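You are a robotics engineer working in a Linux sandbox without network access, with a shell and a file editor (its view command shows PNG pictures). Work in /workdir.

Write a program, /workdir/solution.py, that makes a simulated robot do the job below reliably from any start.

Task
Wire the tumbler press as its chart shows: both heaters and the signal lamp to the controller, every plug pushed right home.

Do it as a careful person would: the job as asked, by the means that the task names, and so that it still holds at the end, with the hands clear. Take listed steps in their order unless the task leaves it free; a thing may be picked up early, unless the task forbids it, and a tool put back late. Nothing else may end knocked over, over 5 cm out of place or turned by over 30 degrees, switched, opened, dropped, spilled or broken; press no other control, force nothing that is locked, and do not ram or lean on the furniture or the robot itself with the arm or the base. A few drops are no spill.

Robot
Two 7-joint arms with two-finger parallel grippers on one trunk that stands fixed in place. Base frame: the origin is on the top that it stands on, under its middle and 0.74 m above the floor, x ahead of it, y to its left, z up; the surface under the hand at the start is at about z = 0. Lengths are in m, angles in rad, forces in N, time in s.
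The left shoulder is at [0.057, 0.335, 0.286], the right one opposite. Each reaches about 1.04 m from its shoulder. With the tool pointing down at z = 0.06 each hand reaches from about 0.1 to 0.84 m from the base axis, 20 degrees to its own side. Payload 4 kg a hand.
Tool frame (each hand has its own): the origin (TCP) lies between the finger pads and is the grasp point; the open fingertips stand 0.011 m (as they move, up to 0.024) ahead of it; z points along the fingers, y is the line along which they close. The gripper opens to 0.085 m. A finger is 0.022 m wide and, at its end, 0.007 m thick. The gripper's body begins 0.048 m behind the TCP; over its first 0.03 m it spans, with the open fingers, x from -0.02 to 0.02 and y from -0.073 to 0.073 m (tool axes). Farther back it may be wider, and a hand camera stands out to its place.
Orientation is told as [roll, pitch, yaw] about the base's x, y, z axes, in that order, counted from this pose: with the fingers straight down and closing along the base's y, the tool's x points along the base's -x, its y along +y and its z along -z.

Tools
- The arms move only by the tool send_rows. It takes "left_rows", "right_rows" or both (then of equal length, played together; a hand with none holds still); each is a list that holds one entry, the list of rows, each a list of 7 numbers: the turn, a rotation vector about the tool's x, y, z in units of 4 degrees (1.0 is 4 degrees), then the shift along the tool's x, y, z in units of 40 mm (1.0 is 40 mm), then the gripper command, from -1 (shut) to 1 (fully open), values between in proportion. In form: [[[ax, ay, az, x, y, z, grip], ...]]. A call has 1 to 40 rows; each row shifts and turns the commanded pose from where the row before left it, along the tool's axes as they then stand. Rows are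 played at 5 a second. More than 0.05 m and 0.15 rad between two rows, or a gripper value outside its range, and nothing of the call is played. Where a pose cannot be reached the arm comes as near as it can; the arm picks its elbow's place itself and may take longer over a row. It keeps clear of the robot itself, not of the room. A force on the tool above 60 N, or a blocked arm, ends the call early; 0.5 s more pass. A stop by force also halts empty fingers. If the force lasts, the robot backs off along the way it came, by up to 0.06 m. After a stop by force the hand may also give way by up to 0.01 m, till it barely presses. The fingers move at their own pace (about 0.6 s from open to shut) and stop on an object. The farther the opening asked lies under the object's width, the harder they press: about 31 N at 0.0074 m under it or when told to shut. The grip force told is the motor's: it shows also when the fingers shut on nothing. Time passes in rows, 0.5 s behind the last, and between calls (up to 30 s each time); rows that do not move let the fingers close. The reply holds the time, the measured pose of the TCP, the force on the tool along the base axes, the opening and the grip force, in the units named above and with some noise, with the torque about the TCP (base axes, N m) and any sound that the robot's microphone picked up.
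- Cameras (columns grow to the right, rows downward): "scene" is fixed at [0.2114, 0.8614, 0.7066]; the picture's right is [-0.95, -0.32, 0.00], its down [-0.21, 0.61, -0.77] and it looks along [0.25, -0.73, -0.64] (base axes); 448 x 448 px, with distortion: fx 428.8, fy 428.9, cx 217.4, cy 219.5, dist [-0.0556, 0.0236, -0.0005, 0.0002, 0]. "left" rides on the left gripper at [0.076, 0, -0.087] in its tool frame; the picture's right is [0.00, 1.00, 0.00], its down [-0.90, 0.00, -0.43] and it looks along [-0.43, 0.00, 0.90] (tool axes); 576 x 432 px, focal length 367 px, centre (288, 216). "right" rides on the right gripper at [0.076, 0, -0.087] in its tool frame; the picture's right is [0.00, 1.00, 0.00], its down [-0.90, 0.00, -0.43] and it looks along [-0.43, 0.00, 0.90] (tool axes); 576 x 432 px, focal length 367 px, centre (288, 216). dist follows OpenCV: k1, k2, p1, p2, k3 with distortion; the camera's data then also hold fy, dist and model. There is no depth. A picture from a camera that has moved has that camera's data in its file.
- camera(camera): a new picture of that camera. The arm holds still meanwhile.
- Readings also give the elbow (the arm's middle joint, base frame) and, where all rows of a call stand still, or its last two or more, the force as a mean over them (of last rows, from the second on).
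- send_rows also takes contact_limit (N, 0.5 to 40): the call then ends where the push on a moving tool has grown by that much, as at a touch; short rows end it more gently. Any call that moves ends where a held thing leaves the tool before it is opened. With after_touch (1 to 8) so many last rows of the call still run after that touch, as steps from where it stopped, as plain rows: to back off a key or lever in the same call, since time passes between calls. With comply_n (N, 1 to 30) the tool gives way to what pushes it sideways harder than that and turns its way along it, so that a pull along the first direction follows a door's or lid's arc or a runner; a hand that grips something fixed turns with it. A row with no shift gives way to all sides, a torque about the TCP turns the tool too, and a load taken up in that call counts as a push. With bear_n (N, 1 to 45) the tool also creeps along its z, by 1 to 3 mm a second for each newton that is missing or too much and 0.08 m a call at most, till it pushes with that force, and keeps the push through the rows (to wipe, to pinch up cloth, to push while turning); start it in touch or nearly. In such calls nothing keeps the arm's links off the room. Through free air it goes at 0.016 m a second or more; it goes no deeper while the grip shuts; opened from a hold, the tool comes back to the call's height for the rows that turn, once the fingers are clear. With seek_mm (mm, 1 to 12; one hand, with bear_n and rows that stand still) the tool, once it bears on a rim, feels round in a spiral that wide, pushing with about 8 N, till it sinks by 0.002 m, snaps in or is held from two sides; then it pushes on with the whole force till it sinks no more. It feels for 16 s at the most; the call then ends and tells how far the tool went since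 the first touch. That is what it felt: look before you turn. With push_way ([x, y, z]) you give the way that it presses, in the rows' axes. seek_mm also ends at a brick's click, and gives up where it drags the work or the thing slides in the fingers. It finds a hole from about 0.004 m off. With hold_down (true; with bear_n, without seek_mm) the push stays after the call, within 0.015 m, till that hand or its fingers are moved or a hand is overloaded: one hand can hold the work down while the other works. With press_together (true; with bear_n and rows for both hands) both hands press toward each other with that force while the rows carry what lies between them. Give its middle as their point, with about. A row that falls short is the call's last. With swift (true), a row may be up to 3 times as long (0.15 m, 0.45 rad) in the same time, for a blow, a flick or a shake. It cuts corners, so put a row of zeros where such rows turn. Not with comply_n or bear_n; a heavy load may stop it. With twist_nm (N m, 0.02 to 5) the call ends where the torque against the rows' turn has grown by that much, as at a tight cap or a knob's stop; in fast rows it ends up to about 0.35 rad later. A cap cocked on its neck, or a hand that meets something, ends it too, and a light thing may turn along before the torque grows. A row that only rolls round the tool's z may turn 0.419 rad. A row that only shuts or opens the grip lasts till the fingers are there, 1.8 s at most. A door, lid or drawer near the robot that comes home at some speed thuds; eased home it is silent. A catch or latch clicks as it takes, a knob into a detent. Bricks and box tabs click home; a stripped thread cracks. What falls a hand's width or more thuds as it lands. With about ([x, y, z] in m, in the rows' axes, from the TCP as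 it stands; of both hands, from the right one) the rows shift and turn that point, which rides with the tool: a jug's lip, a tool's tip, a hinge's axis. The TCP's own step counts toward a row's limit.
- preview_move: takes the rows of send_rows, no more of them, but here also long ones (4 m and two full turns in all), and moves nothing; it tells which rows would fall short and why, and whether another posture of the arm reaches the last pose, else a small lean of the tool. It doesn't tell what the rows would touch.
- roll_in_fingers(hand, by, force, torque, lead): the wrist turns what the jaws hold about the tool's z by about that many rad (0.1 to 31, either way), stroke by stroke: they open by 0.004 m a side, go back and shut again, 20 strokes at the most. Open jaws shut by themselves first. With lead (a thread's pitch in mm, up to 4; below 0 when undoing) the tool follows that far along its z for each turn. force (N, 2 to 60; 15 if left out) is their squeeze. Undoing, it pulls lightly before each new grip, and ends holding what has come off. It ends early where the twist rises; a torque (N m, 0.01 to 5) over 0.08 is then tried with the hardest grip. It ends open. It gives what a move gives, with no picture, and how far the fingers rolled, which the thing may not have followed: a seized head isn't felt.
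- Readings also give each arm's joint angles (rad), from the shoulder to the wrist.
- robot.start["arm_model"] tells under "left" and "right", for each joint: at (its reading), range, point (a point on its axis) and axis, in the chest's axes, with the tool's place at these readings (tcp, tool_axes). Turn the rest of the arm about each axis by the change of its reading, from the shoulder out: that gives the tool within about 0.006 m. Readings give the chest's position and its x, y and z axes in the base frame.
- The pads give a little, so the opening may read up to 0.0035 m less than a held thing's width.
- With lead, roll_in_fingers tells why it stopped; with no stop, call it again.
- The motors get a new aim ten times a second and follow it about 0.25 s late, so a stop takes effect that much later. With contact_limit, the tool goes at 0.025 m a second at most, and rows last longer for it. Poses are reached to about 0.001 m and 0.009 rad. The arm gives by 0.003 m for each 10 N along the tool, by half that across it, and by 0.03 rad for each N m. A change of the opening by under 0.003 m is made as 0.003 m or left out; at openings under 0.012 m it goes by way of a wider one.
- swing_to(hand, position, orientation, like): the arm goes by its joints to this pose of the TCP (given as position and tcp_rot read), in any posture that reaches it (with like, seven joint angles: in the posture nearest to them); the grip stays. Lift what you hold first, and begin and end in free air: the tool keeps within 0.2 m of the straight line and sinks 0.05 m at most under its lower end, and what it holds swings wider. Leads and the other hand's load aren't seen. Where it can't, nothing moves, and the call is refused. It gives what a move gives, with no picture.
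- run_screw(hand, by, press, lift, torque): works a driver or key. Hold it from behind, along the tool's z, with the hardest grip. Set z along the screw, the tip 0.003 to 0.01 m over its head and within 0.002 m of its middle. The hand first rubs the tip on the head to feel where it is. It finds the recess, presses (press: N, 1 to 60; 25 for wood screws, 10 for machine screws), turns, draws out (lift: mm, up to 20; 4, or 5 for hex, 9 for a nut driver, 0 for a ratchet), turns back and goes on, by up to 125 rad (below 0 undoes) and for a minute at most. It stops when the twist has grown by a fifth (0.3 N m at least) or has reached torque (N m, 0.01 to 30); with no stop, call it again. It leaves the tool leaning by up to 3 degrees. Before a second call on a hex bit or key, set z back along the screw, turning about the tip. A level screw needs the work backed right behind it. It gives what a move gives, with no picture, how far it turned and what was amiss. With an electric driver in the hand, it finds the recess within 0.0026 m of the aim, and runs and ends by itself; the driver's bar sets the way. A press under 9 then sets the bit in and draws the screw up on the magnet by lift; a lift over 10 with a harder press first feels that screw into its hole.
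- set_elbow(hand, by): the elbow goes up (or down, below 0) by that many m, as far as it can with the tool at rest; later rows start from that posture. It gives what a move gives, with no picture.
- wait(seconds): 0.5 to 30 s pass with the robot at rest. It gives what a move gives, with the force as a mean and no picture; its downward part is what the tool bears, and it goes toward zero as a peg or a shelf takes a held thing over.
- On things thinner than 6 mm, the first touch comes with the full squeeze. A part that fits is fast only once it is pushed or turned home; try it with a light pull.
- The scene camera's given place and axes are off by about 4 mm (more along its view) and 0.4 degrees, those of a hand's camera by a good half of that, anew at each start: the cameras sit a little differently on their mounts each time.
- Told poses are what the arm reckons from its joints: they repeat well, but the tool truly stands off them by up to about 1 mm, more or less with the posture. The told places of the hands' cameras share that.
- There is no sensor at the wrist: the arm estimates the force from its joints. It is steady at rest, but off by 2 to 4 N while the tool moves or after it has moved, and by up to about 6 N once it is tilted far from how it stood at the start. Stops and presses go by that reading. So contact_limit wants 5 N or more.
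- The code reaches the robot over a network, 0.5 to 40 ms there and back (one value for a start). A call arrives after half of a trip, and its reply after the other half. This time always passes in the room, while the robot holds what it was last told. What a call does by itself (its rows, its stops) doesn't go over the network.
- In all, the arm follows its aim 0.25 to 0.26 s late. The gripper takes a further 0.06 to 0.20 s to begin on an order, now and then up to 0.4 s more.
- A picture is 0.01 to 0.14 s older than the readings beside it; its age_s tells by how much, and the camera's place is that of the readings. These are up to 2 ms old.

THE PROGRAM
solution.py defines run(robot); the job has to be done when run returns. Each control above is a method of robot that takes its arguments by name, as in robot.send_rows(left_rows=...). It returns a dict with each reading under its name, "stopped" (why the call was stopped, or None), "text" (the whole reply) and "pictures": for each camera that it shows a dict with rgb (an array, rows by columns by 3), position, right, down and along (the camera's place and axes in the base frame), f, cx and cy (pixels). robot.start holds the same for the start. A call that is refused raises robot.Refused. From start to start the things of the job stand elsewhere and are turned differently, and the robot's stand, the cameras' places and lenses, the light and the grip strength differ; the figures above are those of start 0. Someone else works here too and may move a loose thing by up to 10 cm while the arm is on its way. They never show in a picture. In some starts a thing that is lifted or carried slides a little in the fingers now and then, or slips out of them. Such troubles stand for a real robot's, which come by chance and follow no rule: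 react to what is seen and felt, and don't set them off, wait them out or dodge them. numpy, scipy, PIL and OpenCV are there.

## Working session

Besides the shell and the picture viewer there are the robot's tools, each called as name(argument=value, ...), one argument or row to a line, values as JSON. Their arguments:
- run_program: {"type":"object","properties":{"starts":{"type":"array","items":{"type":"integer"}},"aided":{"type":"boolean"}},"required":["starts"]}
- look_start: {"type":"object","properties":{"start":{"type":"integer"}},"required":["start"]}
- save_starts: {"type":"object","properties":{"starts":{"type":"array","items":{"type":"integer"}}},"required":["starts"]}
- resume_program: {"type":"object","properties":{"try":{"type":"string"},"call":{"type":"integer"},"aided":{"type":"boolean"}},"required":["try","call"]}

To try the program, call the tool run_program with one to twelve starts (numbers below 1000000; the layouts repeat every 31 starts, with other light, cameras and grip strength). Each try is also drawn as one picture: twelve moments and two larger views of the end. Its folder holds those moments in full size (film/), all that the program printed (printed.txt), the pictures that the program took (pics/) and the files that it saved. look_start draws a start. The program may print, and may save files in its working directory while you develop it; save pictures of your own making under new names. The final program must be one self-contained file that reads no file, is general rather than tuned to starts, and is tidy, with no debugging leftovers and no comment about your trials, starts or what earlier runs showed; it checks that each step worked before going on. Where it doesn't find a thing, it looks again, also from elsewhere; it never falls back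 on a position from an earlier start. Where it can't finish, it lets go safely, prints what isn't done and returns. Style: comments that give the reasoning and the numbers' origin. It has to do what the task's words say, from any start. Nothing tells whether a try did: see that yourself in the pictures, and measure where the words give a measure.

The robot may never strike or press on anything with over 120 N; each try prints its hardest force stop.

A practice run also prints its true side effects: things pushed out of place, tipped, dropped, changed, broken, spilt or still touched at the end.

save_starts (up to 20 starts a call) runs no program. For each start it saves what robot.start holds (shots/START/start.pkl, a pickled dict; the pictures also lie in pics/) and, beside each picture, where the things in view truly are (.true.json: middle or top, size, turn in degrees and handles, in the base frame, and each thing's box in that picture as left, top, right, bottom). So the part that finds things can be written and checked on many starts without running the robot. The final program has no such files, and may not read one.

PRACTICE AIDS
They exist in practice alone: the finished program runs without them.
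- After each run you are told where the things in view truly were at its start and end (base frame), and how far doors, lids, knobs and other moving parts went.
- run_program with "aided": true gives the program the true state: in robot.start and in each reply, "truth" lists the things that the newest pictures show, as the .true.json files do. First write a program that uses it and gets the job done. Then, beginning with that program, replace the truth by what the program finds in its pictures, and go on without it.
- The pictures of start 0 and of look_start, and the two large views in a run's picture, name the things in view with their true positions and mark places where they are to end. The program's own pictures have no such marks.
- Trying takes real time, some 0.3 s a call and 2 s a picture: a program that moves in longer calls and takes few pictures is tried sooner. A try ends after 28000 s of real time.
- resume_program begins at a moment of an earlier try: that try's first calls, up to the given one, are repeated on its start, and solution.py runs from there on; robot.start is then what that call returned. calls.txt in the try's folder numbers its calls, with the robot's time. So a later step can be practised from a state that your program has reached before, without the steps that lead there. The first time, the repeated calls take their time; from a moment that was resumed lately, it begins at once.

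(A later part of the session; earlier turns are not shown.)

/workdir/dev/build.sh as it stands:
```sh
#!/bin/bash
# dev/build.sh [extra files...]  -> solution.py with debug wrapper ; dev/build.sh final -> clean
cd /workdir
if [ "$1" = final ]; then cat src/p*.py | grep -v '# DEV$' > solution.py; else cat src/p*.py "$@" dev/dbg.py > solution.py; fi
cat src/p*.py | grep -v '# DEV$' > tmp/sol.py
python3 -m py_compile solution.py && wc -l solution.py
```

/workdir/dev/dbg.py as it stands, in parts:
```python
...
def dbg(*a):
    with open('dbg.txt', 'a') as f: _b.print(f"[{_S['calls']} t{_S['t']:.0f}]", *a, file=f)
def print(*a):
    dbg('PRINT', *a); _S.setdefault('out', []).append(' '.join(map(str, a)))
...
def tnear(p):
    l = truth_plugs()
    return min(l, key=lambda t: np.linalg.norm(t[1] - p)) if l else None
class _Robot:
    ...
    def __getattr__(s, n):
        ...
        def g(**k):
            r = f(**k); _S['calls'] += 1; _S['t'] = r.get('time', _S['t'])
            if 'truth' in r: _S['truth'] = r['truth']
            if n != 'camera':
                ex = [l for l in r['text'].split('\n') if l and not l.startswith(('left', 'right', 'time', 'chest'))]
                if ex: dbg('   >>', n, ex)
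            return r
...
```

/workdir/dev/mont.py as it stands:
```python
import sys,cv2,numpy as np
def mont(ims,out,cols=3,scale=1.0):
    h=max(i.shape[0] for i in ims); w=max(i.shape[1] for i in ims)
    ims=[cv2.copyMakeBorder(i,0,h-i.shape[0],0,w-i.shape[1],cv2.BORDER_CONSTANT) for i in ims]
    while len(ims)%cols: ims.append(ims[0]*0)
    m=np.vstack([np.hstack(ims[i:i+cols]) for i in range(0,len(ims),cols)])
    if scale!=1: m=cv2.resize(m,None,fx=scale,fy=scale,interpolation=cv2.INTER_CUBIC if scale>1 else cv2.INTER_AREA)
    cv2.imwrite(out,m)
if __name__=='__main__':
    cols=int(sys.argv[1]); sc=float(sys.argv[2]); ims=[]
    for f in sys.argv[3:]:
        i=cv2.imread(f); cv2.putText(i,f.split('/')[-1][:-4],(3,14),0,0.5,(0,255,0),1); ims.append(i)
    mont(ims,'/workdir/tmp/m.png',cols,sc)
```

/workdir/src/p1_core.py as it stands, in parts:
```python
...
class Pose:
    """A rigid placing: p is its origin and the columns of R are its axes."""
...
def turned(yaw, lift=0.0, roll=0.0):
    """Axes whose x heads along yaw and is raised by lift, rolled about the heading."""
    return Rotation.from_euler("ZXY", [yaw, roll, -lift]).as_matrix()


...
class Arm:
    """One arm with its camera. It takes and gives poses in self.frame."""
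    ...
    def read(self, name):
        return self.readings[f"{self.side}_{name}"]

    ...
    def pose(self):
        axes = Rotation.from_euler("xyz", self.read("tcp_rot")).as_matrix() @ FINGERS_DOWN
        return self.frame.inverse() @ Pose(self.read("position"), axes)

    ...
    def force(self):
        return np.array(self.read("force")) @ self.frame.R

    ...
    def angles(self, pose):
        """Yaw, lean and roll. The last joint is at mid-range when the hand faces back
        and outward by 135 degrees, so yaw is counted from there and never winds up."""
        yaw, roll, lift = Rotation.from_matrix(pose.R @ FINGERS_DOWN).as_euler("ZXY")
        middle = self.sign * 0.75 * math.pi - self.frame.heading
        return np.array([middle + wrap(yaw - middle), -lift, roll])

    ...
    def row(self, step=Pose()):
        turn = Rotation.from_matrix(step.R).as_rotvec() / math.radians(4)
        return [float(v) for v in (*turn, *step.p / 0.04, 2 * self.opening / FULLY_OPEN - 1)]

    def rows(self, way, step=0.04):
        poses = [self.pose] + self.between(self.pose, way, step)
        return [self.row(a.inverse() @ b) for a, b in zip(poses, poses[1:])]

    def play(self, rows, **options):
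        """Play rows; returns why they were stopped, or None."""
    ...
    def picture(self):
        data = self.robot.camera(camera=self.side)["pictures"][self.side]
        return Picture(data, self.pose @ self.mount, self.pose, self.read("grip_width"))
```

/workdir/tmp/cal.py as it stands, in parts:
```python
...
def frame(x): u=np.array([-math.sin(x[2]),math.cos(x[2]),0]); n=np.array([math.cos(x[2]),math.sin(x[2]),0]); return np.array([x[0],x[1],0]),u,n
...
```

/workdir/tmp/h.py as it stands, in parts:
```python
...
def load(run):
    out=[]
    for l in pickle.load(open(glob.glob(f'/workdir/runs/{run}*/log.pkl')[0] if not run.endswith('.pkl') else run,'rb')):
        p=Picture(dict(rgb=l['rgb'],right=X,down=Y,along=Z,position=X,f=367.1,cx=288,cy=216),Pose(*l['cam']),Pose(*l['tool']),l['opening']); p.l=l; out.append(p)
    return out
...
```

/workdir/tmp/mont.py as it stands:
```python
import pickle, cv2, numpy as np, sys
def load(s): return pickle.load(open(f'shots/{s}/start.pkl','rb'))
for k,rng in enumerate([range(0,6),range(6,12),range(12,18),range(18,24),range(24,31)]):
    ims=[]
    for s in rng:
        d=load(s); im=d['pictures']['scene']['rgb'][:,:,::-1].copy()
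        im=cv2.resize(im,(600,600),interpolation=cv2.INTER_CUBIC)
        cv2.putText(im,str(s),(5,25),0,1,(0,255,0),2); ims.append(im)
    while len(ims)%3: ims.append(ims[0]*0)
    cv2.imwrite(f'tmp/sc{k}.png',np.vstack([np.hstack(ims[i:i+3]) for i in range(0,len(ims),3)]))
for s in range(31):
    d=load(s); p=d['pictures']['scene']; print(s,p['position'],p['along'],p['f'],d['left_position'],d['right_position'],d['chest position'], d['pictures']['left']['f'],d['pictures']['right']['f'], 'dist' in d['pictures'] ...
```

```bash
cd /workdir && python3 - <<'E'
s=open('dev/dbg.py').read()
s=s.replace("if ex: dbg('   >>', n, ex)","ex = [l[:110] for l in ex if 'changed by as much' not in l and l != 'heard: snap']\n                if ex: dbg('   >>', n, ex)")
open('dev/dbg.py','w').write(s)
E
grep -v -e 'changed by as' -e 'heard: snap' runs/012_start0/dbg.txt | sed 's/array//g; s/np.float64//g; s/  */ /g' | cut -c1-230 | grep -v -e lifted -e ' down' | head -n 130
```

```text
[26 t39] plugs hA-(149,-407,-77|0.93) hA+(64,-44,103|0.91) hB-(69,39,-110|0.91) hB+(187,392,70|0.97) pA-(182,-338,-95|0.93) pA+(217,32,85|0.97) pB-(64,161,-133|0.88) pB+(185,499,78|0.91) lp-(230,-133,-76|0.82) lp+(206,240,90|0.94)
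[26 t39] options [(' HEAT B', 'S', (0.0), (0.8)), (' HEAT A', 'S', (0.0), (1.4)), ('PROBE B', 'S', (0.0), (2.9)), ('PROBE A', 'S', (2.0), (4.6)), (' SIGNAL*', 'S', (0.0), (6.7)), ('er LAMP', 'S', (2.0), (7.8)), (' A HEAT*', 'S', (
[26 t39] ===== controller HEAT B sides 0.0
[28 t43] hover [0.0697 0.0395 0.0077] -110 0.97 ('heat', ([0.069, 0.039, 0.008]), -110, 90) angles [-1.9122 0.1 0. ]
[32 t48] width 0.0156 31.0
[36 t53] staged [0.0886 0.0476 0.0495] ('heat', ([0.0888, 0.0475, 0.05 ]), -180, 90)
[39 t57] push 5 went 7.0 True False [ 0.7779 -0.0703 0.4 ]
[40 t59] push 12 went 3.3 True False [ 0.2832 -0.7069 0.3 ]
[41 t62] push 21 went 4.7 True True [ 1.9096 -0.7767 0.6 ]
[41 t62] home [-0.7026 -0.1662 0.35 ] True
[51 t76] plugs hA-(148,-408,-77|0.93) hA+(64,-44,103|0.90) hB+(178,332,82|0.99) pA-(182,-339,-95|0.93) pA+(216,32,84|0.99) pB-(65,159,-140|0.90) pB+(183,486,86|0.93) lp-(228,-133,-80|0.90) lp+(206,240,90|0.92) 
[51 t76] options [(' HEAT A', 'S', (0.0), (1.4)), ('PROBE B', 'S', (0.0), (2.9)), ('PROBE A', 'S', (2.0), (4.6)), (' SIGNAL*', 'S', (0.0), (6.7)), ('er LAMP', 'S', (2.0), (7.7)), (' A HEAT*', 'S', (0.0), (9.8)), ('A PROBE*', 'S', 
[51 t76] ===== controller HEAT A sides 0.0
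[53 t81] hover [ 0.064 -0.0438 0.0077] 104 0.99 ('heat', ([ 0.0641, -0.0438, 0.008 ]), 103, 90) angles [-4.4726 0.1 0. ]
[56 t86] width 0.016 30.9
[60 t90] staged [ 0.088 -0.0962 0.0504] ('heat', ([ 0.0881, -0.0961, 0.051 ]), 179, 90)
[62 t94] push 5 went 6.8 True False [ 0.4245 -0.424 -0.1 ]
[63 t95] push 12 went 2.8 True False [ 0.8494 -1.5551 0.2 ]
[64 t98] push 21 went 4.7 True True [ 1.061 -0.6358 -2.5 ]
[64 t98] home [-0.2952 -0.2741 -0.65 ] True
[74 t112] plugs hA-(154,-378,-96|0.94) hB+(178,332,83|0.97) pA-(182,-338,-95|0.91) pA+(216,32,85|0.98) pB-(65,159,-140|0.91) pB+(183,486,85|0.94) lp-(228,-133,-81|0.87) lp+(206,240,90|0.94) 
[74 t112] options [('PROBE B', 'S', (0.0), (2.9)), ('PROBE A', 'S', (2.0), (4.6)), (' SIGNAL*', 'S', (0.0), (6.7)), ('er LAMP', 'S', (2.0), (7.7)), (' A HEAT*', 'S', (0.0), (9.8)), ('A PROBE*', 'S', (0.0), (10.2)), ('B PROBE*', 'S
[74 t112] ===== controller PROBE B sides 0.0
[76 t116] hover [0.0652 0.1587 0.0063] -142 1.02 ('prob', ([0.0632, 0.1563, 0.007 ]), -140, 90) angles [-2.4711 0.1 0. ]
[79 t120] width 0.0129 30.6
[83 t124] staged [0.086 0.0956 0.0498] ('prob', ([0.0859, 0.0955, 0.05 ]), -180, 91)
[88 t130] push 5 went 6.2 True False [ 0.6367 -0.4946 0.5 ]
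[89 t132] push 12 went 7.6 True False [0.9189 0.6369 0.2 ]
[90 t135] push 21 went 5.1 True True [ 0.7074 -0.4239 1.2 ]
[90 t135] home [-0.825 -0.295 -0.0511] True
[100 t149] plugs hA-(154,-378,-96|0.94) hB+(170,309,80|0.93) pA-(182,-338,-95|0.90) pA+(216,33,85|0.97) pB+(174,394,88|0.94) lp-(228,-132,-82|0.89) lp+(207,240,90|0.94) 
[100 t149] options [('PROBE A', 'S', (2.0), (4.6)), (' SIGNAL*', 'S', (0.0), (6.7)), ('er LAMP', 'S', (2.0), (7.7)), (' A HEAT*', 'S', (0.0), (9.9)), ('B PROBE*', 'S', (0.0), (10.1)), ('A PROBE*', 'S', (0.0), (10.2)), (' B HEAT*',
[100 t149] ===== controller PROBE A sides 2.0
[102 t154] hover [0.217 0.0322 0.0063] 87 1.02 ('prob', ([0.2175, 0.0348, 0.007 ]), 85, 90) angles [-4.7707 0.1 -0. ]
[105 t159] width 0.0129 30.7
[109 t164] staged [ 0.0864 -0.0488 0.0507] ('prob', ([ 0.0874, -0.0487, 0.051 ]), -180, 90)
[112 t168] push 5 went 7.2 True False [ 1.8386 -0.1404 -0.6 ]
[113 t170] push 12 went 6.4 True False [ 0.7784 -1.0602 -0.8 ]
[114 t173] push 21 went 1.3 True False [-1.2014 -1.2028 0.9 ]
[115 t176] >> send_rows ['stopped in row 11 (right hand): the held thing left the tool; the commanded pose is now the measured one']
[115 t176] push 32 went 9.5 True False [0.6361 0.4953 0.5 ]
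[115 t176] home [-6.4634 -0.9016 6.65 ] False
[115 t176] PRINT controller PROBE A: the plug did not snap home
[125 t190] plugs hA-(154,-378,-96|0.95) hB+(170,309,80|0.92) pA-(187,-308,-91|0.91) pA+(10,-72,-180|1.00) pB+(174,394,88|0.94) lp-(164,-110,-49|0.92) lp+(206,237,79|0.92) EXTRA probe(14,-44|0.65) 
[125 t190] options [('er LAMP', 'S', (2.0), (6.4)), (' SIGNAL*', 'S', (0.0), (6.7)), (' A HEAT*', 'S', (0.0), (9.9)), ('A PROBE*', 'S', (0.0), (9.9)), ('B PROBE*', 'S', (0.0), (10.1)), (' B HEAT*', 'S', (2.4), (10.6))] none: ['con
[125 t190] ===== controller LAMP sides 2.0
[127 t196] hover [ 0.1642 -0.1106 0.006 ] -46 0.65 ('lamp', ([ 0.1631, -0.1102, 0.009 ]), -51, 85) angles [-0.8104 0.1 0. ]
[130 t200] width 0.0183 30.8
[134 t206] staged [ 0.0889 -0.0002 0.0491] ('lamp', ([0.0895, 0.0001, 0.052 ]), -180, 86)
[140 t213] push 5 went 4.5 True False [ 0.1429 -2.5455 -0.7 ]
[141 t215] push 12 went 2.8 True False [ 0.9196 -0.6359 -0.5 ]
[142 t217] push 21 went 0.8 True False [ 0.9904 -0.7065 0.3 ]
[143 t221] push 32 went 4.2 False False [27.7189 -0.5498 -4.5 ]
[144 t222] home [ 1.8718 -0.2482 3.7 ] False
[144 t222] PRINT controller LAMP: the plug did not snap home
[145 t224] landing [ 0.07 -0.004 0.006] -180
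[157 t242] plugs hA-(154,-378,-96|0.95) hB+(170,309,81|0.92) pA-(186,-260,-91|0.87) pA+(13,-71,180|1.22) pB+(174,394,88|0.93) lp-(73,1,-167|0.75) lp+(196,213,64|0.95) EXTRA probe(14,-44|0.75) 
[157 t242] options [('er LAMP', 'E', (4.0), (4.9)), (' SIGNAL*', 'S', (0.0), (5.9)), ('A PROBE*', 'S', (0.0), (8.6)), (' A HEAT*', 'S', (0.0), (9.9)), ('B PROBE*', 'S', (0.0), (10.1)), (' B HEAT*', 'S', (2.8), (10.9))] none: ['con
[157 t242] ===== controller LAMP ends 4.0
[159 t247] PRINT controller LAMP: the plug is not where it was seen
[169 t262] plugs hA-(154,-378,-96|0.95) hB+(171,308,80|0.93) pA-(186,-260,-90|0.88) pA+(15,-73,-175|1.35) pB+(174,394,88|0.95) lp-(72,1,-168|0.72) lp+(196,213,64|0.95) EXTRA probe(14,-44|0.82) 
[169 t262] options [('er LAMP', 'S', (4.5), (5.4)), (' SIGNAL*', 'S', (0.0), (5.9)), ('A PROBE*', 'S', (0.0), (8.6)), (' A HEAT*', 'S', (0.0), (9.9)), ('B PROBE*', 'S', (0.0), (10.1)), (' B HEAT*', 'S', (2.2), (10.3))] none: ['con
[169 t262] ===== controller LAMP sides 4.5
[171 t266] PRINT controller LAMP: the plug is not where it was seen
[181 t281] plugs hA-(154,-378,-96|0.94) hB+(171,309,80|0.98) pA-(185,-260,-91|0.90) pA+(10,-73,-166|0.96) pB+(174,394,88|0.95) lp-(72,0,-168|0.76) lp+(196,213,64|0.97) EXTRA probe(15,-44|0.95) 
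[181 t281] options [(' SIGNAL*', 'S', (0.0), (5.9)), ('er LAMP', 'E', (6.5), (7.4)), ('A PROBE*', 'S', (0.0), (8.6)), (' A HEAT*', 'S', (0.0), (9.9)), ('B PROBE*', 'S', (0.0), (10.1)), (' B HEAT*', 'S', (2.6), (10.8))] none: ['con
[181 t281] ===== lamp SIGNAL sides 0.0
[183 t287] hover [0.1964 0.2151 0.006 ] 68 0.77 ('lamp', ([0.1961, 0.213 , 0.006 ]), 64, 90) angles [-5.104 0.1 0. ]
[190 t294] width 0.0179 30.7
[194 t300] staged [0.088 0.1955 0.0499] ('lamp', ([0.0908, 0.1952, 0.05 ]), 179, 91)
[199 t306] push 5 went 7.0 True False [0.1413 0.1415 0.8 ]
[200 t308] push 12 went 4.0 True False [-0.2828 -0.0002 -0.3 ]
[201 t311] push 21 went 4.7 True True [ 1.9806 -1.2717 0.2 ]
[201 t311] home [-2.8 -0.3013 0.2993] True
[211 t324] plugs hA-(155,-378,-96|0.94) hB+(171,309,81|0.92) pA-(186,-260,-91|0.88) pA+(14,-71,-176|0.75) pB+(174,393,88|0.95) EXTRA probe(11,-45|1.21) MISSING ['controller LAMP']
[211 t324] view skipped (0.2, -0.36, 0.33)
[217 t333] view skipped (0.2, 0.45, 0.33)
[217 t333] plugs hA-(155,-378,-96|0.94) hB+(171,309,80|1.05) pA-(185,-261,-91|0.97) pA+(14,-71,-176|0.75) pB+(174,393,88|0.95) EXTRA probe(11,-45|1.21) MISSING ['controller LAMP']
[217 t333] options [('A PROBE*', 'S', (0.0), (8.7)), (' A HEAT*', 'S', (0.0), (9.9)), ('B PROBE*', 'S', (0.0), (10.1)), (' B HEAT*', 'S', (3.0), (11.1))] none: ['controller PROBE A']
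[217 t333] ===== heater A PROBE sides 0.0
[219 t337] hover [ 0.1857 -0.2617 0.0063] -93 1.0 ('prob', ([ 0.1858, -0.2643, 0.007 ]), -91, 90) angles [-1.6201 0.1 0. ]
[223 t342] width 0.0129 30.7
[227 t348] staged [ 0.0864 -0.2186 0.051 ] ('prob', ([ 0.0861, -0.2184, 0.051 ]), -180, 90)
[233 t355] push 5 went 8.8 True False [-0.4242 -0.1417 0.5 ]
[234 t357] push 12 went 4.8 True False [ 0.7078 -1.2724 -0.5 ]
[235 t359] push 21 went 0.8 True False [ 1.5558 -0.2819 0.7 ]
[236 t363] push 32 went 10.5 False False [26.59 -4.7931 -4.4 ]
[237 t364] home [-5.5184 1.4364 3.8176] False
[237 t364] PRINT heater A PROBE: the plug did not snap home
[238 t366] landing [ 0.07 -0.2143 0.0062] -179
[250 t383] plugs hA-(155,-377,-95|0.94) hB+(170,308,81|0.92) pA-(79,-218,-168|0.97) pA+(11,-45,-178|1.00) pB+(174,393,88|0.95) EXTRA probe(12,-75|1.17) MISSING ['controller LAMP']
[250 t383] view skipped (0.2, 0.45, 0.33)
[256 t391] view skipped (0.2, -0.36, 0.33)
[256 t391] plugs hA-(155,-377,-95|0.94) hB+(171,309,80|1.05) pA-(79,-218,-168|0.97) pA+(11,-45,-178|1.00) pB+(174,393,88|0.95) EXTRA probe(12,-75|1.17) MISSING ['controller LAMP']
[256 t391] options [('A PROBE*', 'S', (2.5), (8.7)), (' A HEAT*', 'S', (0.0), (9.9)), ('B PROBE*', 'S', (0.0), (10.1)), (' B HEAT*', 'S', (2.2), (10.4))] none: ['controller PROBE A']
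[256 t391] ===== heater A PROBE sides 2.5
[258 t394] hover [ 0.0797 -0.2178 0.0063] -171 0.99 ('prob', ([ 0.0762, -0.2184, 0.006 ]), -170, 90) angles [-2.9803 0.1 0. ]
[262 t399] width 0.0129 31.1
[266 t402] staged [ 0.086 -0.218 0.0496] ('prob', ([ 0.0854, -0.2177, 0.05 ]), 179, 91)
[272 t409] push 5 went 7.6 True False [ 0.7783 -0.9188 1.2 ]
[273 t412] push 12 went 5.2 True False [ 0.4952 -0.3533 0. ]
[274 t414] push 21 went 5.2 True True [ 0.0712 -0.7778 0.2 ]
[274 t414] home [ 0.0753 -0.3283 -0.0825] True
[284 t428] plugs hA-(155,-378,-95|0.95) hB+(171,309,80|0.92) pA+(11,-44,-178|0.98) pB+(174,394,88|0.96) EXTRA probe(11,-73|0.89) MISSING ['controller LAMP']
[284 t428] view skipped (0.2, 0.45, 0.33)
[290 t436] view skipped (0.2, -0.36, 0.33)
[290 t436] plugs hA-(155,-378,-95|0.95) hB+(171,309,80|1.04) pA+(11,-44,-178|0.98) pB+(174,394,88|0.96) EXTRA probe(11,-73|0.89) MISSING ['controller LAMP']
[290 t436] options [(' A HEAT*', 'S', (0.0), (9.9)), ('B PROBE*', 'S', (0.0), (10.1)), (' B HEAT*', 'S', (2.6), (10.8))] none: ['controller PROBE A']
[290 t436] ===== heater A HEAT sides 0.0
[292 t440] hover [ 0.1553 -0.3778 0.0077] -97 0.97 ('heat', ([ 0.1555, -0.3782, 0.008 ]), -95, 90) angles [-1.6941 0.2 0. ]
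[297 t446] width 0.016 31.0
[301 t451] staged [ 0.0879 -0.2722 0.0498] ('heat', ([ 0.0882, -0.2729, 0.051 ]), -180, 92)
[303 t454] push 5 went 4.5 True False [-0.5658 0.1411 -2. ]
[304 t456] push 12 went 5.0 True False [-0.7072 0.141 -2.4 ]
[305 t459] push 21 went 4.7 True True [ 0.7068 0.5661 -1. ]
[305 t459] home [-0.0095 0.3403 -0.1457] True
[315 t472] plugs hB+(171,309,80|0.98) pA+(14,-44,-177|0.78) pB+(174,393,88|0.95) lp-(67,-8,159|0.47) EXTRA probe(15,-72|1.12) 
[315 t472] options [('PROBE A', 'S', (3.5), (4.3)), ('B PROBE*', 'S', (0.0), (10.1)), (' B HEAT*', 'S', (2.2), (10.4)), ('er LAMP', 'E', (10.5), (11.3))] none: []
[315 t472] ===== controller PROBE A sides 3.5
[317 t476] PRINT controller PROBE A: the plug is not where it was seen
[327 t490] plugs hB+(171,310,80|0.98) pA+(11,-44,-174|1.12) pB+(174,394,88|0.95) EXTRA probe(10,-71|1.11) MISSING ['controller LAMP']
[327 t490] view skipped (0.2, 0.45, 0.33)
[333 t499] view skipped (0.2, -0.36, 0.33)
[333 t499] plugs hB+(171,309,80|1.04) pA+(11,-44,-174|1.12) pB+(174,394,88|0.95) EXTRA probe(10,-71|1.11) MISSING ['controller LAMP']
[333 t499] options [('B PROBE*', 'S', (0.0), (10.1)), (' B HEAT*', 'S', (2.6), (10.8))] none: ['controller PROBE A']
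[333 t499] ===== heater B PROBE sides 0.0
[335 t504] hover [0.1746 0.3944 0.0063] 86 0.9 ('prob', ([0.1741, 0.3961, 0.007 ]), 88, 90) angles [-4.7808 0.2 0. ]
[339 t509] width 0.0129 31.0
[343 t514] staged [0.0858 0.3619 0.05 ] ('prob', ([0.0872, 0.3614, 0.05 ]), -180, 90)
[347 t519] push 5 went 9.5 False False [4.3127 1.0631 0.3 ]
```

```bash
cd /workdir && cat > tmp/v.py <<'E'
from h import *
# usage: v.py run cols scale call call ...
P=load(sys.argv[1]); ims=[]
for c in map(int,sys.argv[4:]):
    p=min(P,key=lambda p:abs(p.l['call']-c)); im=p.rgb[...,::-1].copy(); cv2.putText(im,f"{p.l['call']} {p.l['name'][1]}",(3,18),0,0.7,(0,160,0),2); ims.append(im)
mont(ims,'/workdir/tmp/m.png',int(sys.argv[2]),float(sys.argv[3]))
E
python3 tmp/v.py 012 4 0.8 102 109 121 127 134 153 159 171 183 207 227 286
```

```text
(no output)
```

View /workdir/tmp/m.png

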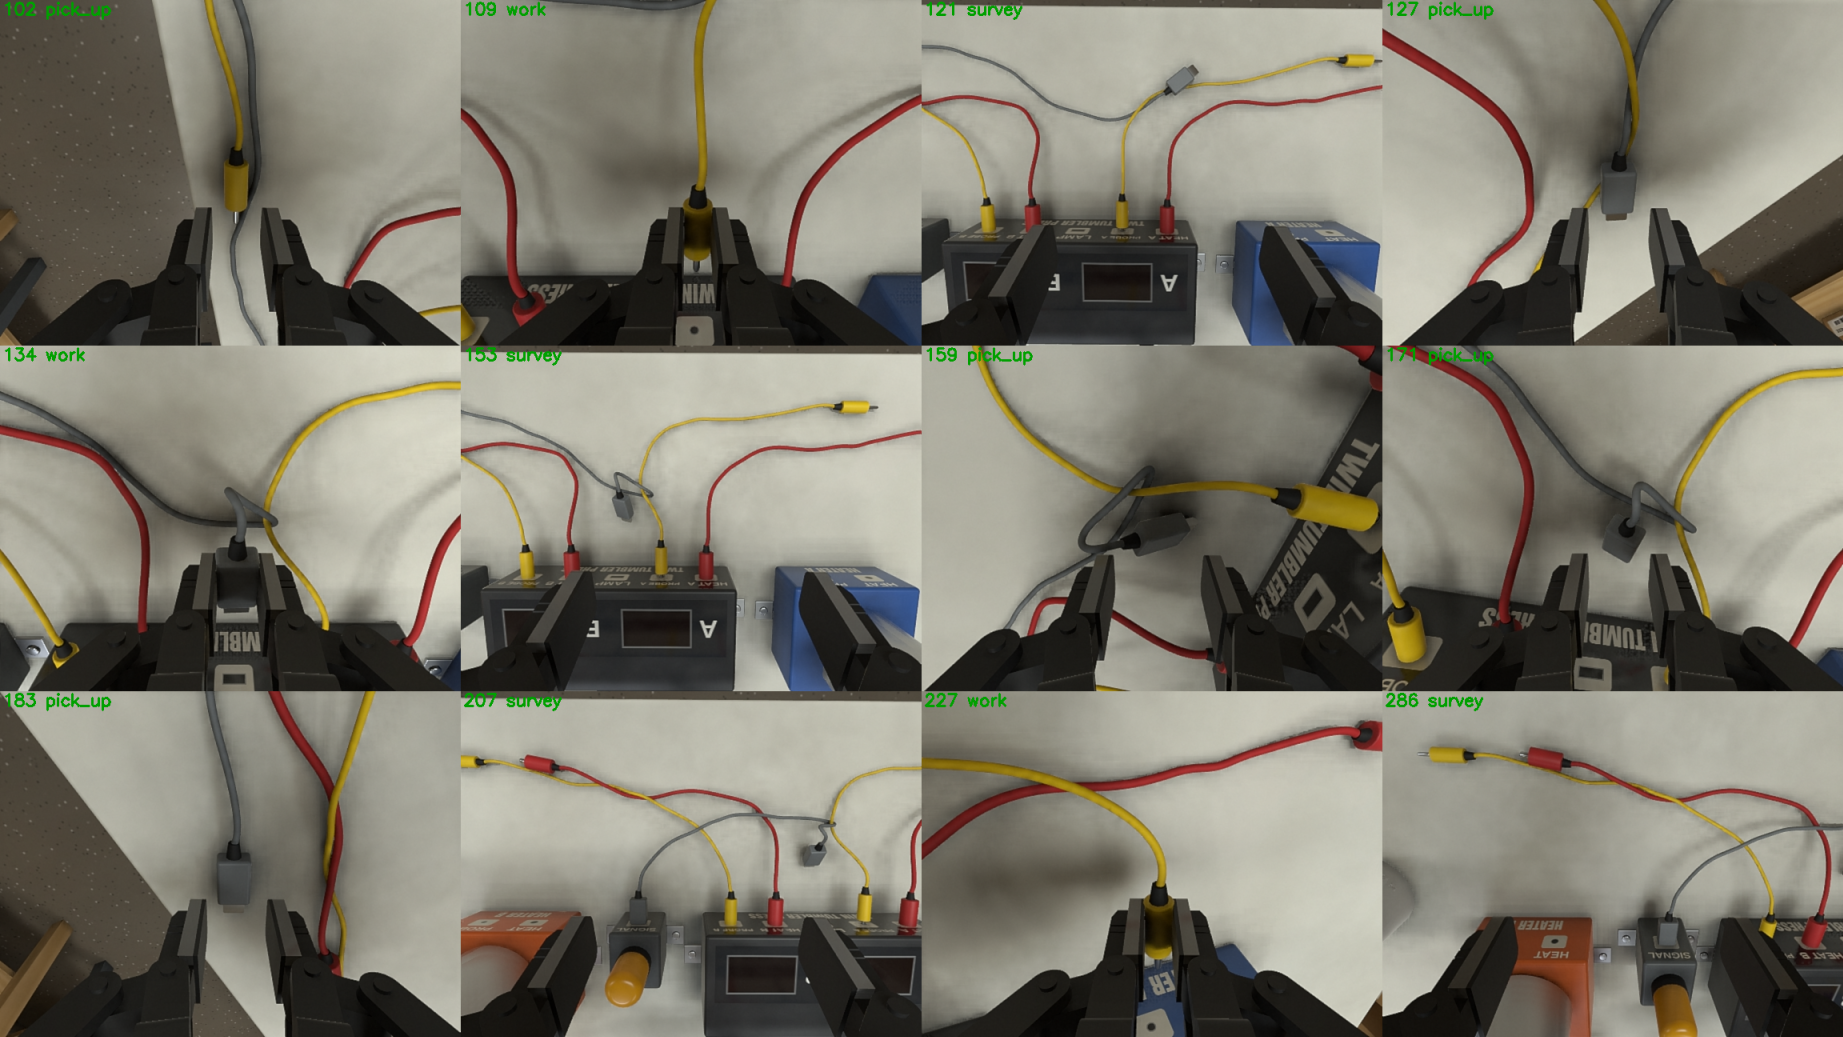

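```bash
cd /workdir
sed -n '108,116p' runs/012_start0/calls.txt | cut -c1-150; cat > dev/x3.py <<'E'
def st(arm,p0,tag=''):
    P=arm.pose
    dbg(tag,'d',np.round((P.p-p0.p)*1000,1),'rot',np.round(np.degrees(Rotation.from_matrix(P.R@p0.R.T).as_rotvec()),1),'F',np.round(arm.force,1),'T',np.round(np.array(arm.read('torque'))@arm.frame.R,2),'w',arm.read('grip_width'))
def setup(robot):
    arm=Arm(robot,'right',dict(robot.start)); arm.frame=Pose([0.4028,-0.0563,0],turned(math.pi/4)); arm.opening=0; _S['arm']=arm
    return arm
def run(robot):
    arm=setup(robot); p0=arm.pose; dbg(p0.p,arm.angles(p0),arm.read('joint angles'))
    for i in range(19):
        arm.play([arm.row(Pose(np.array([-0.002,0,0])@arm.pose.R)),arm.row(),arm.row()]); st(arm,p0,i)
        if i in (6,10,14,18): arm.picture(); dbg(tnear(arm.pose.p))
E
dev/build.sh dev/x3.py
```

```text
108 163.8 s send_rows
109 163.8 s camera
110 165.5 s send_rows
111 166.5 s send_rows
112 168.1 s send_rows
113 170.5 s send_rows
114 172.8 s send_rows
115 175.7 s send_rows
116 177.0 s send_rows
1249 solution.py
```

resume_program(
  try="runs/012_start0",
  call=111,
  aided=true,
)

```text
start 0: the program ran to its end; ended at 188 s after 23 calls; force stops 0; side effects: tp lead b is still touched; picture: runs/013_start0/film.png
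truly, at the start (base frame, m): heater lead middle [0.637, -0.141, 0.004]; heater plug middle [0.796, -0.239, 0.008], turned -122.0 degrees; heater plug middle [0.479, -0.042, 0.008], turned 58.0 degrees; probe lead middle [0.652, -0.025, 0.003]; probe plug middle [0.773, -0.169, 0.006], turned -140.0 degrees; probe plug middle [0.532, 0.122, 0.007], turned 40.0 degrees; lamp lead middle [0.517, 0.133, 0.003]; lamp plug middle [0.658, 0.011, 0.006], turned -128.0 degrees; lamp plug middle [0.38, 0.259, 0.006], turned 47.0 degrees; heater lead middle [0.341, 0.187, 0.005]; heater plug middle [0.424, 0.02, 0.008], turned -155.0 degrees; heater plug middle [0.258, 0.354, 0.008], turned 25.0 degrees; probe lead middle [0.279, 0.27, 0.004]; probe plug middle [0.335, 0.099, 0.006], turned -178.0 degrees; probe plug middle [0.18, 0.43, 0.006], turned 34.0 degrees
truly, at the end (base frame, m): heater lead middle [0.633, -0.11, 0.015]; heater plug middle [0.78, -0.215, 0.008], turned -141.0 degrees; heater plug middle [0.48, -0.115, 0.045], turned 135.0 degrees; probe lead middle [0.6, -0.053, 0.012]; probe plug middle [0.755, -0.145, 0.007], turned -136.0 degrees; probe plug middle [0.449, -0.079, 0.044], turned 135.0 degrees; lamp lead middle [0.475, 0.099, 0.004]; lamp plug middle [0.597, -0.019, 0.008], turned -96.0 degrees; lamp plug middle [0.381, 0.257, 0.006], turned 36.0 degrees; heater lead middle [0.394, 0.13, 0.014]; heater plug middle [0.378, -0.013, 0.045], turned 135.0 degrees; heater plug middle [0.306, 0.283, 0.008], turned 35.0 degrees; probe lead middle [0.341, 0.187, 0.015]; probe plug middle [0.343, 0.019, 0.045], turned 135.0 degrees; probe plug middle [0.246, 0.347, 0.007], turned 43.0 degrees
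 | calls 23 t 188.1 cpu 0
```

```bash
cd /workdir && cat > dev/d <<'E'
#!/bin/bash
# dev/d RUN : compact debug log
cat /workdir/runs/$1*/dbg.txt | sed 's/array//g; s/np.float64//g; s/  */ /g; s/\[ /[/g; s/ \]/]/g' | cut -c1-${2:-200}
E
chmod +x dev/d; dev/d 013
```

```text
[0 t0] [0.0363 -0.048 0.0682] [-3.1437 0.098 -0.003] [0.637, 0.747, 0.075, 1.593, -0.044, 0.901, 0.234]
[1 t168] 0 d [-1.2 -0.5 0.8] rot [0. 0.1 -0.] F [0.1 0.6 0.2] T [-0.01 -0.1 -0.04] w 0.0129
[2 t169] 1 d [-3.4 -0.3 0.7] rot [0.1 -0. -0.] F [0.1 -0.3 -0.6] T [0.11 -0.11 0.01] w 0.0129
[3 t170] 2 d [-5.8 0. 0.4] rot [0. 0.1 0.] F [0.6 -1.2 -0.5] T [0.31 -0.06 0.03] w 0.0129
[4 t171] 3 d [-7.5 -0.4 0.] rot [-0.1 -0.1 0.] F [2.3 -2.2 -1.8] T [0.25 -0.21 0.08] w 0.0129
[5 t172] 4 d [-8.1 -0.4 0.2] rot [0.1 -0.3 -0.] F [3.5 -1.6 -2.9] T [0.2 -0.27 0.07] w 0.0129
[6 t173] 5 d [-8.9 -0.1 0.1] rot [-0.4 -0.4 0.2] F [5.6 -1.2 -1.6] T [0.06 -0.28 0.16] w 0.0129
[7 t174] 6 d [-11.9 -0.3 -0.1] rot [-0.3 -0.2 0.1] F [4.5 -0.9 -0.8] T [0.18 -0.26 0.15] w 0.0129
[8 t174] ('prob', ([0.0173, -0.048 , 0.045]), -180, 90)
[9 t176] 7 d [-12.5 -0.2 0.2] rot [-0.4 -0.4 0.2] F [6.7 -1.2 -1.1] T [0.12 -0.33 0.18] w 0.0129
[10 t177] 8 d [-13.3 -0.1 0.5] rot [-0.3 -0.7 0.1] F [9.4 -1.6 -2.5] T [0.13 -0.38 0.16] w 0.0129
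[11 t178] 9 d [-13.6 -0.1 0.9] rot [-0.3 -0.9 0.1] F [11.2 -1.1 -3.2] T [0.16 -0.42 0.15] w 0.0129
[12 t179] 10 d [-13.6 -0.3 1.1] rot [-0.3 -1.1 0.2] F [13.6 -0.3 -3.2] T [0.11 -0.42 0.09] w 0.0129
[13 t179] ('prob', ([0.0159, -0.048 , 0.046]), -180, 88)
[14 t180] 11 d [-13.9 -0.3 1.4] rot [-0.4 -1.5 0.3] F [17.6 -0.8 -4.5] T [0.18 -0.49 0.08] w 0.0129
[15 t181] 12 d [-14.3 0. 1.8] rot [-0.5 -1.7 0.3] F [20.3 -2.3 -4.5] T [0.2 -0.61 0.07] w 0.0129
[16 t182] 13 d [-16.3 -0.1 2.9] rot [-0.3 -1.6 0.3] F [19.4 -1.3 -3.4] T [0.15 -0.6 0.03] w 0.0129
[17 t184] 14 d [-23.1 0.5 5.7] rot [-0.3 -0.9 0.3] F [9.7 0.5 7.6] T [-0.08 -0.04 0.01] w 0.0
[18 t184] ('prob', ([0.0166, -0.0487, 0.044]), -180, 94)
[19 t185] 15 d [-23.3 0.4 5.7] rot [-0.3 -1.3 0.3] F [14.1 -0.1 5.8] T [-0.06 -0.12 0.] w 0.0
[20 t186] 16 d [-23.3 0.4 5.8] rot [-0.3 -1.5 0.2] F [16.8 0.2 4.4] T [-0.03 -0.14 -0.01] w 0.0
[21 t187] 17 d [-23.5 0.4 5.9] rot [-0.4 -1.9 0.3] F [20.4 0.6 3.] T [-0.04 -0.21 0.02] w 0.0
[22 t188] 18 d [-23.7 0.5 6.] rot [-0.4 -2.3 0.3] F [24.3 0.6 1.2] T [-0.05 -0.29 0.01] w 0.0
[23 t188] ('prob', ([0.0166, -0.0487, 0.044]), -180, 93)
```

```bash
cd /workdir && cat > dev/x4.py <<'E'
def run(robot):
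    arm=setup(robot); p0=arm.pose; dbg(p0.p,arm.angles(p0),arm.read('joint angles'))
    for i in range(14):
        goal=Pose([arm.pose.p[0]-0.003,*p0.p[1:]],p0.R)
        arm.play(arm.rows([goal])+[arm.row()]*2); st(arm,p0,i)
        if i in (7,) or 'snap' in arm.readings['text']: arm.picture(); dbg(tnear(arm.pose.p))
        if arm.force[0]>27: break
    arm.picture(); dbg(tnear(arm.pose.p)); print('snap' )
E
sed -i "s/ and l != 'heard: snap'//" dev/dbg.py; head -n 6 dev/x3.py > dev/x3h.py; dev/build.sh dev/x3h.py dev/x4.py
```

```text
1252 solution.py
```

resume_program(
  try="runs/012_start0",
  call=111,
  aided=true,
)

```text
start 0: the program ran to its end; ended at 182 s after 17 calls; force stops 0; side effects: tp lead b is still touched; picture: runs/014_start0/film.png
truly, at the start (base frame, m): heater lead middle [0.637, -0.141, 0.004]; heater plug middle [0.796, -0.239, 0.008], turned -122.0 degrees; heater plug middle [0.479, -0.042, 0.008], turned 58.0 degrees; probe lead middle [0.652, -0.025, 0.003]; probe plug middle [0.773, -0.169, 0.006], turned -140.0 degrees; probe plug middle [0.532, 0.122, 0.007], turned 40.0 degrees; lamp lead middle [0.517, 0.133, 0.003]; lamp plug middle [0.658, 0.011, 0.006], turned -128.0 degrees; lamp plug middle [0.38, 0.259, 0.006], turned 47.0 degrees; heater lead middle [0.341, 0.187, 0.005]; heater plug middle [0.424, 0.02, 0.008], turned -155.0 degrees; heater plug middle [0.258, 0.354, 0.008], turned 25.0 degrees; probe lead middle [0.279, 0.27, 0.004]; probe plug middle [0.335, 0.099, 0.006], turned -178.0 degrees; probe plug middle [0.18, 0.43, 0.006], turned 34.0 degrees
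truly, at the end (base frame, m): heater lead middle [0.633, -0.11, 0.015]; heater plug middle [0.78, -0.215, 0.008], turned -141.0 degrees; heater plug middle [0.48, -0.115, 0.045], turned 135.0 degrees; probe lead middle [0.597, -0.055, 0.013]; probe plug middle [0.754, -0.143, 0.007], turned -135.0 degrees; probe plug middle [0.445, -0.083, 0.045], turned 136.0 degrees; lamp lead middle [0.472, 0.096, 0.004]; lamp plug middle [0.593, -0.02, 0.009], turned -92.0 degrees; lamp plug middle [0.381, 0.257, 0.006], turned 34.0 degrees; heater lead middle [0.394, 0.13, 0.014]; heater plug middle [0.378, -0.013, 0.045], turned 135.0 degrees; heater plug middle [0.306, 0.283, 0.008], turned 35.0 degrees; probe lead middle [0.341, 0.187, 0.015]; probe plug middle [0.343, 0.019, 0.045], turned 135.0 degrees; probe plug middle [0.246, 0.347, 0.007], turned 43.0 degrees
snap | calls 17 t 182.4 cpu 0
```

```bash
cd /workdir && dev/d 014
```

```text
[0 t0] [0.0363 -0.048 0.0682] [-3.1437 0.098 -0.003] [0.637, 0.747, 0.075, 1.593, -0.044, 0.901, 0.234]
[1 t168] 0 d [-2.1 0. 0.8] rot [0. 0.1 -0.] F [0.6 -0.1 0.] T [0.18 -0.03 -0.03] w 0.0129
[2 t169] 1 d [-5.7 -0.4 -0.8] rot [0. 0.1 -0.] F [-0.4 -1.1 -0.3] T [0.3 -0.14 0.09] w 0.0129
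[3 t170] 2 d [-7.6 -0.4 0.] rot [-0.1 -0.2 0.] F [2.6 -2.5 -1.7] T [0.39 -0.19 0.06] w 0.0129
[4 t171] 3 d [-8.8 -0.3 -0.1] rot [-0.1 -0.5 0.1] F [4.7 -3.3 -2.] T [0.35 -0.3 0.07] w 0.0129
[5 t172] 4 d [-12.1 -0.2 0.] rot [-0.3 0. 0.1] F [4.5 -3. -2.] T [0.27 -0.33 0.14] w 0.0129
[6 t173] 5 d [-12.7 0. 1.] rot [-0.1 -0.1 0.3] F [8. -2.8 -2.9] T [0.18 -0.39 0.15] w 0.0129
[7 t174] 6 d [-13.1 -0.2 1.2] rot [0.1 -0.6 -0.1] F [13.4 -3.6 -2.6] T [0.18 -0.42 0.16] w 0.0129
[8 t176] 7 d [-13.7 0. 1.1] rot [-0.3 -0.1 0.1] F [15.6 -2.6 0.2] T [0.06 -0.46 0.16] w 0.0129
[9 t176] ('prob', ([0.0159, -0.048 , 0.046]), -180, 88)
[10 t177] 8 d [-14.1 -0.3 1.2] rot [0.2 -0.3 -0.2] F [19.6 -1.9 0.7] T [0.06 -0.46 0.11] w 0.0129
[11 t178] >> send_rows ['heard: snap']
[11 t178] 9 d [-19. -0.3 0.1] rot [-0.2 0. 0.] F [17.7 -3.3 1.7] T [0.1 -0.16 0.15] w 0.0129
[12 t178] ('prob', ([0.011 , -0.0487, 0.045]), -180, 90)
[13 t179] 10 d [-19.2 -0.2 0.2] rot [-0.2 -0.3 -0.1] F [22.7 -3.9 -1.4] T [0.05 -0.22 0.16] w 0.0129
[14 t180] 11 d [-21. -0.4 0.6] rot [-0. -0.3 0.] F [23.4 -4.2 -1.8] T [0.08 -0.44 0.07] w 0.0129
[15 t181] 12 d [-23.1 0. 0.8] rot [-0.1 -0.6 0.1] F [25.1 -4. -0.2] T [0.06 -0.57 0.09] w 0.0129
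[16 t182] 13 d [-23. -0.1 0.7] rot [0. -0.3 0.2] F [26.7 -3.9 1.2] T [0.06 -0.64 0.05] w 0.0129
[17 t182] ('prob', ([0.011 , -0.0487, 0.045]), -179, 90)
[17 t182] PRINT snap
```

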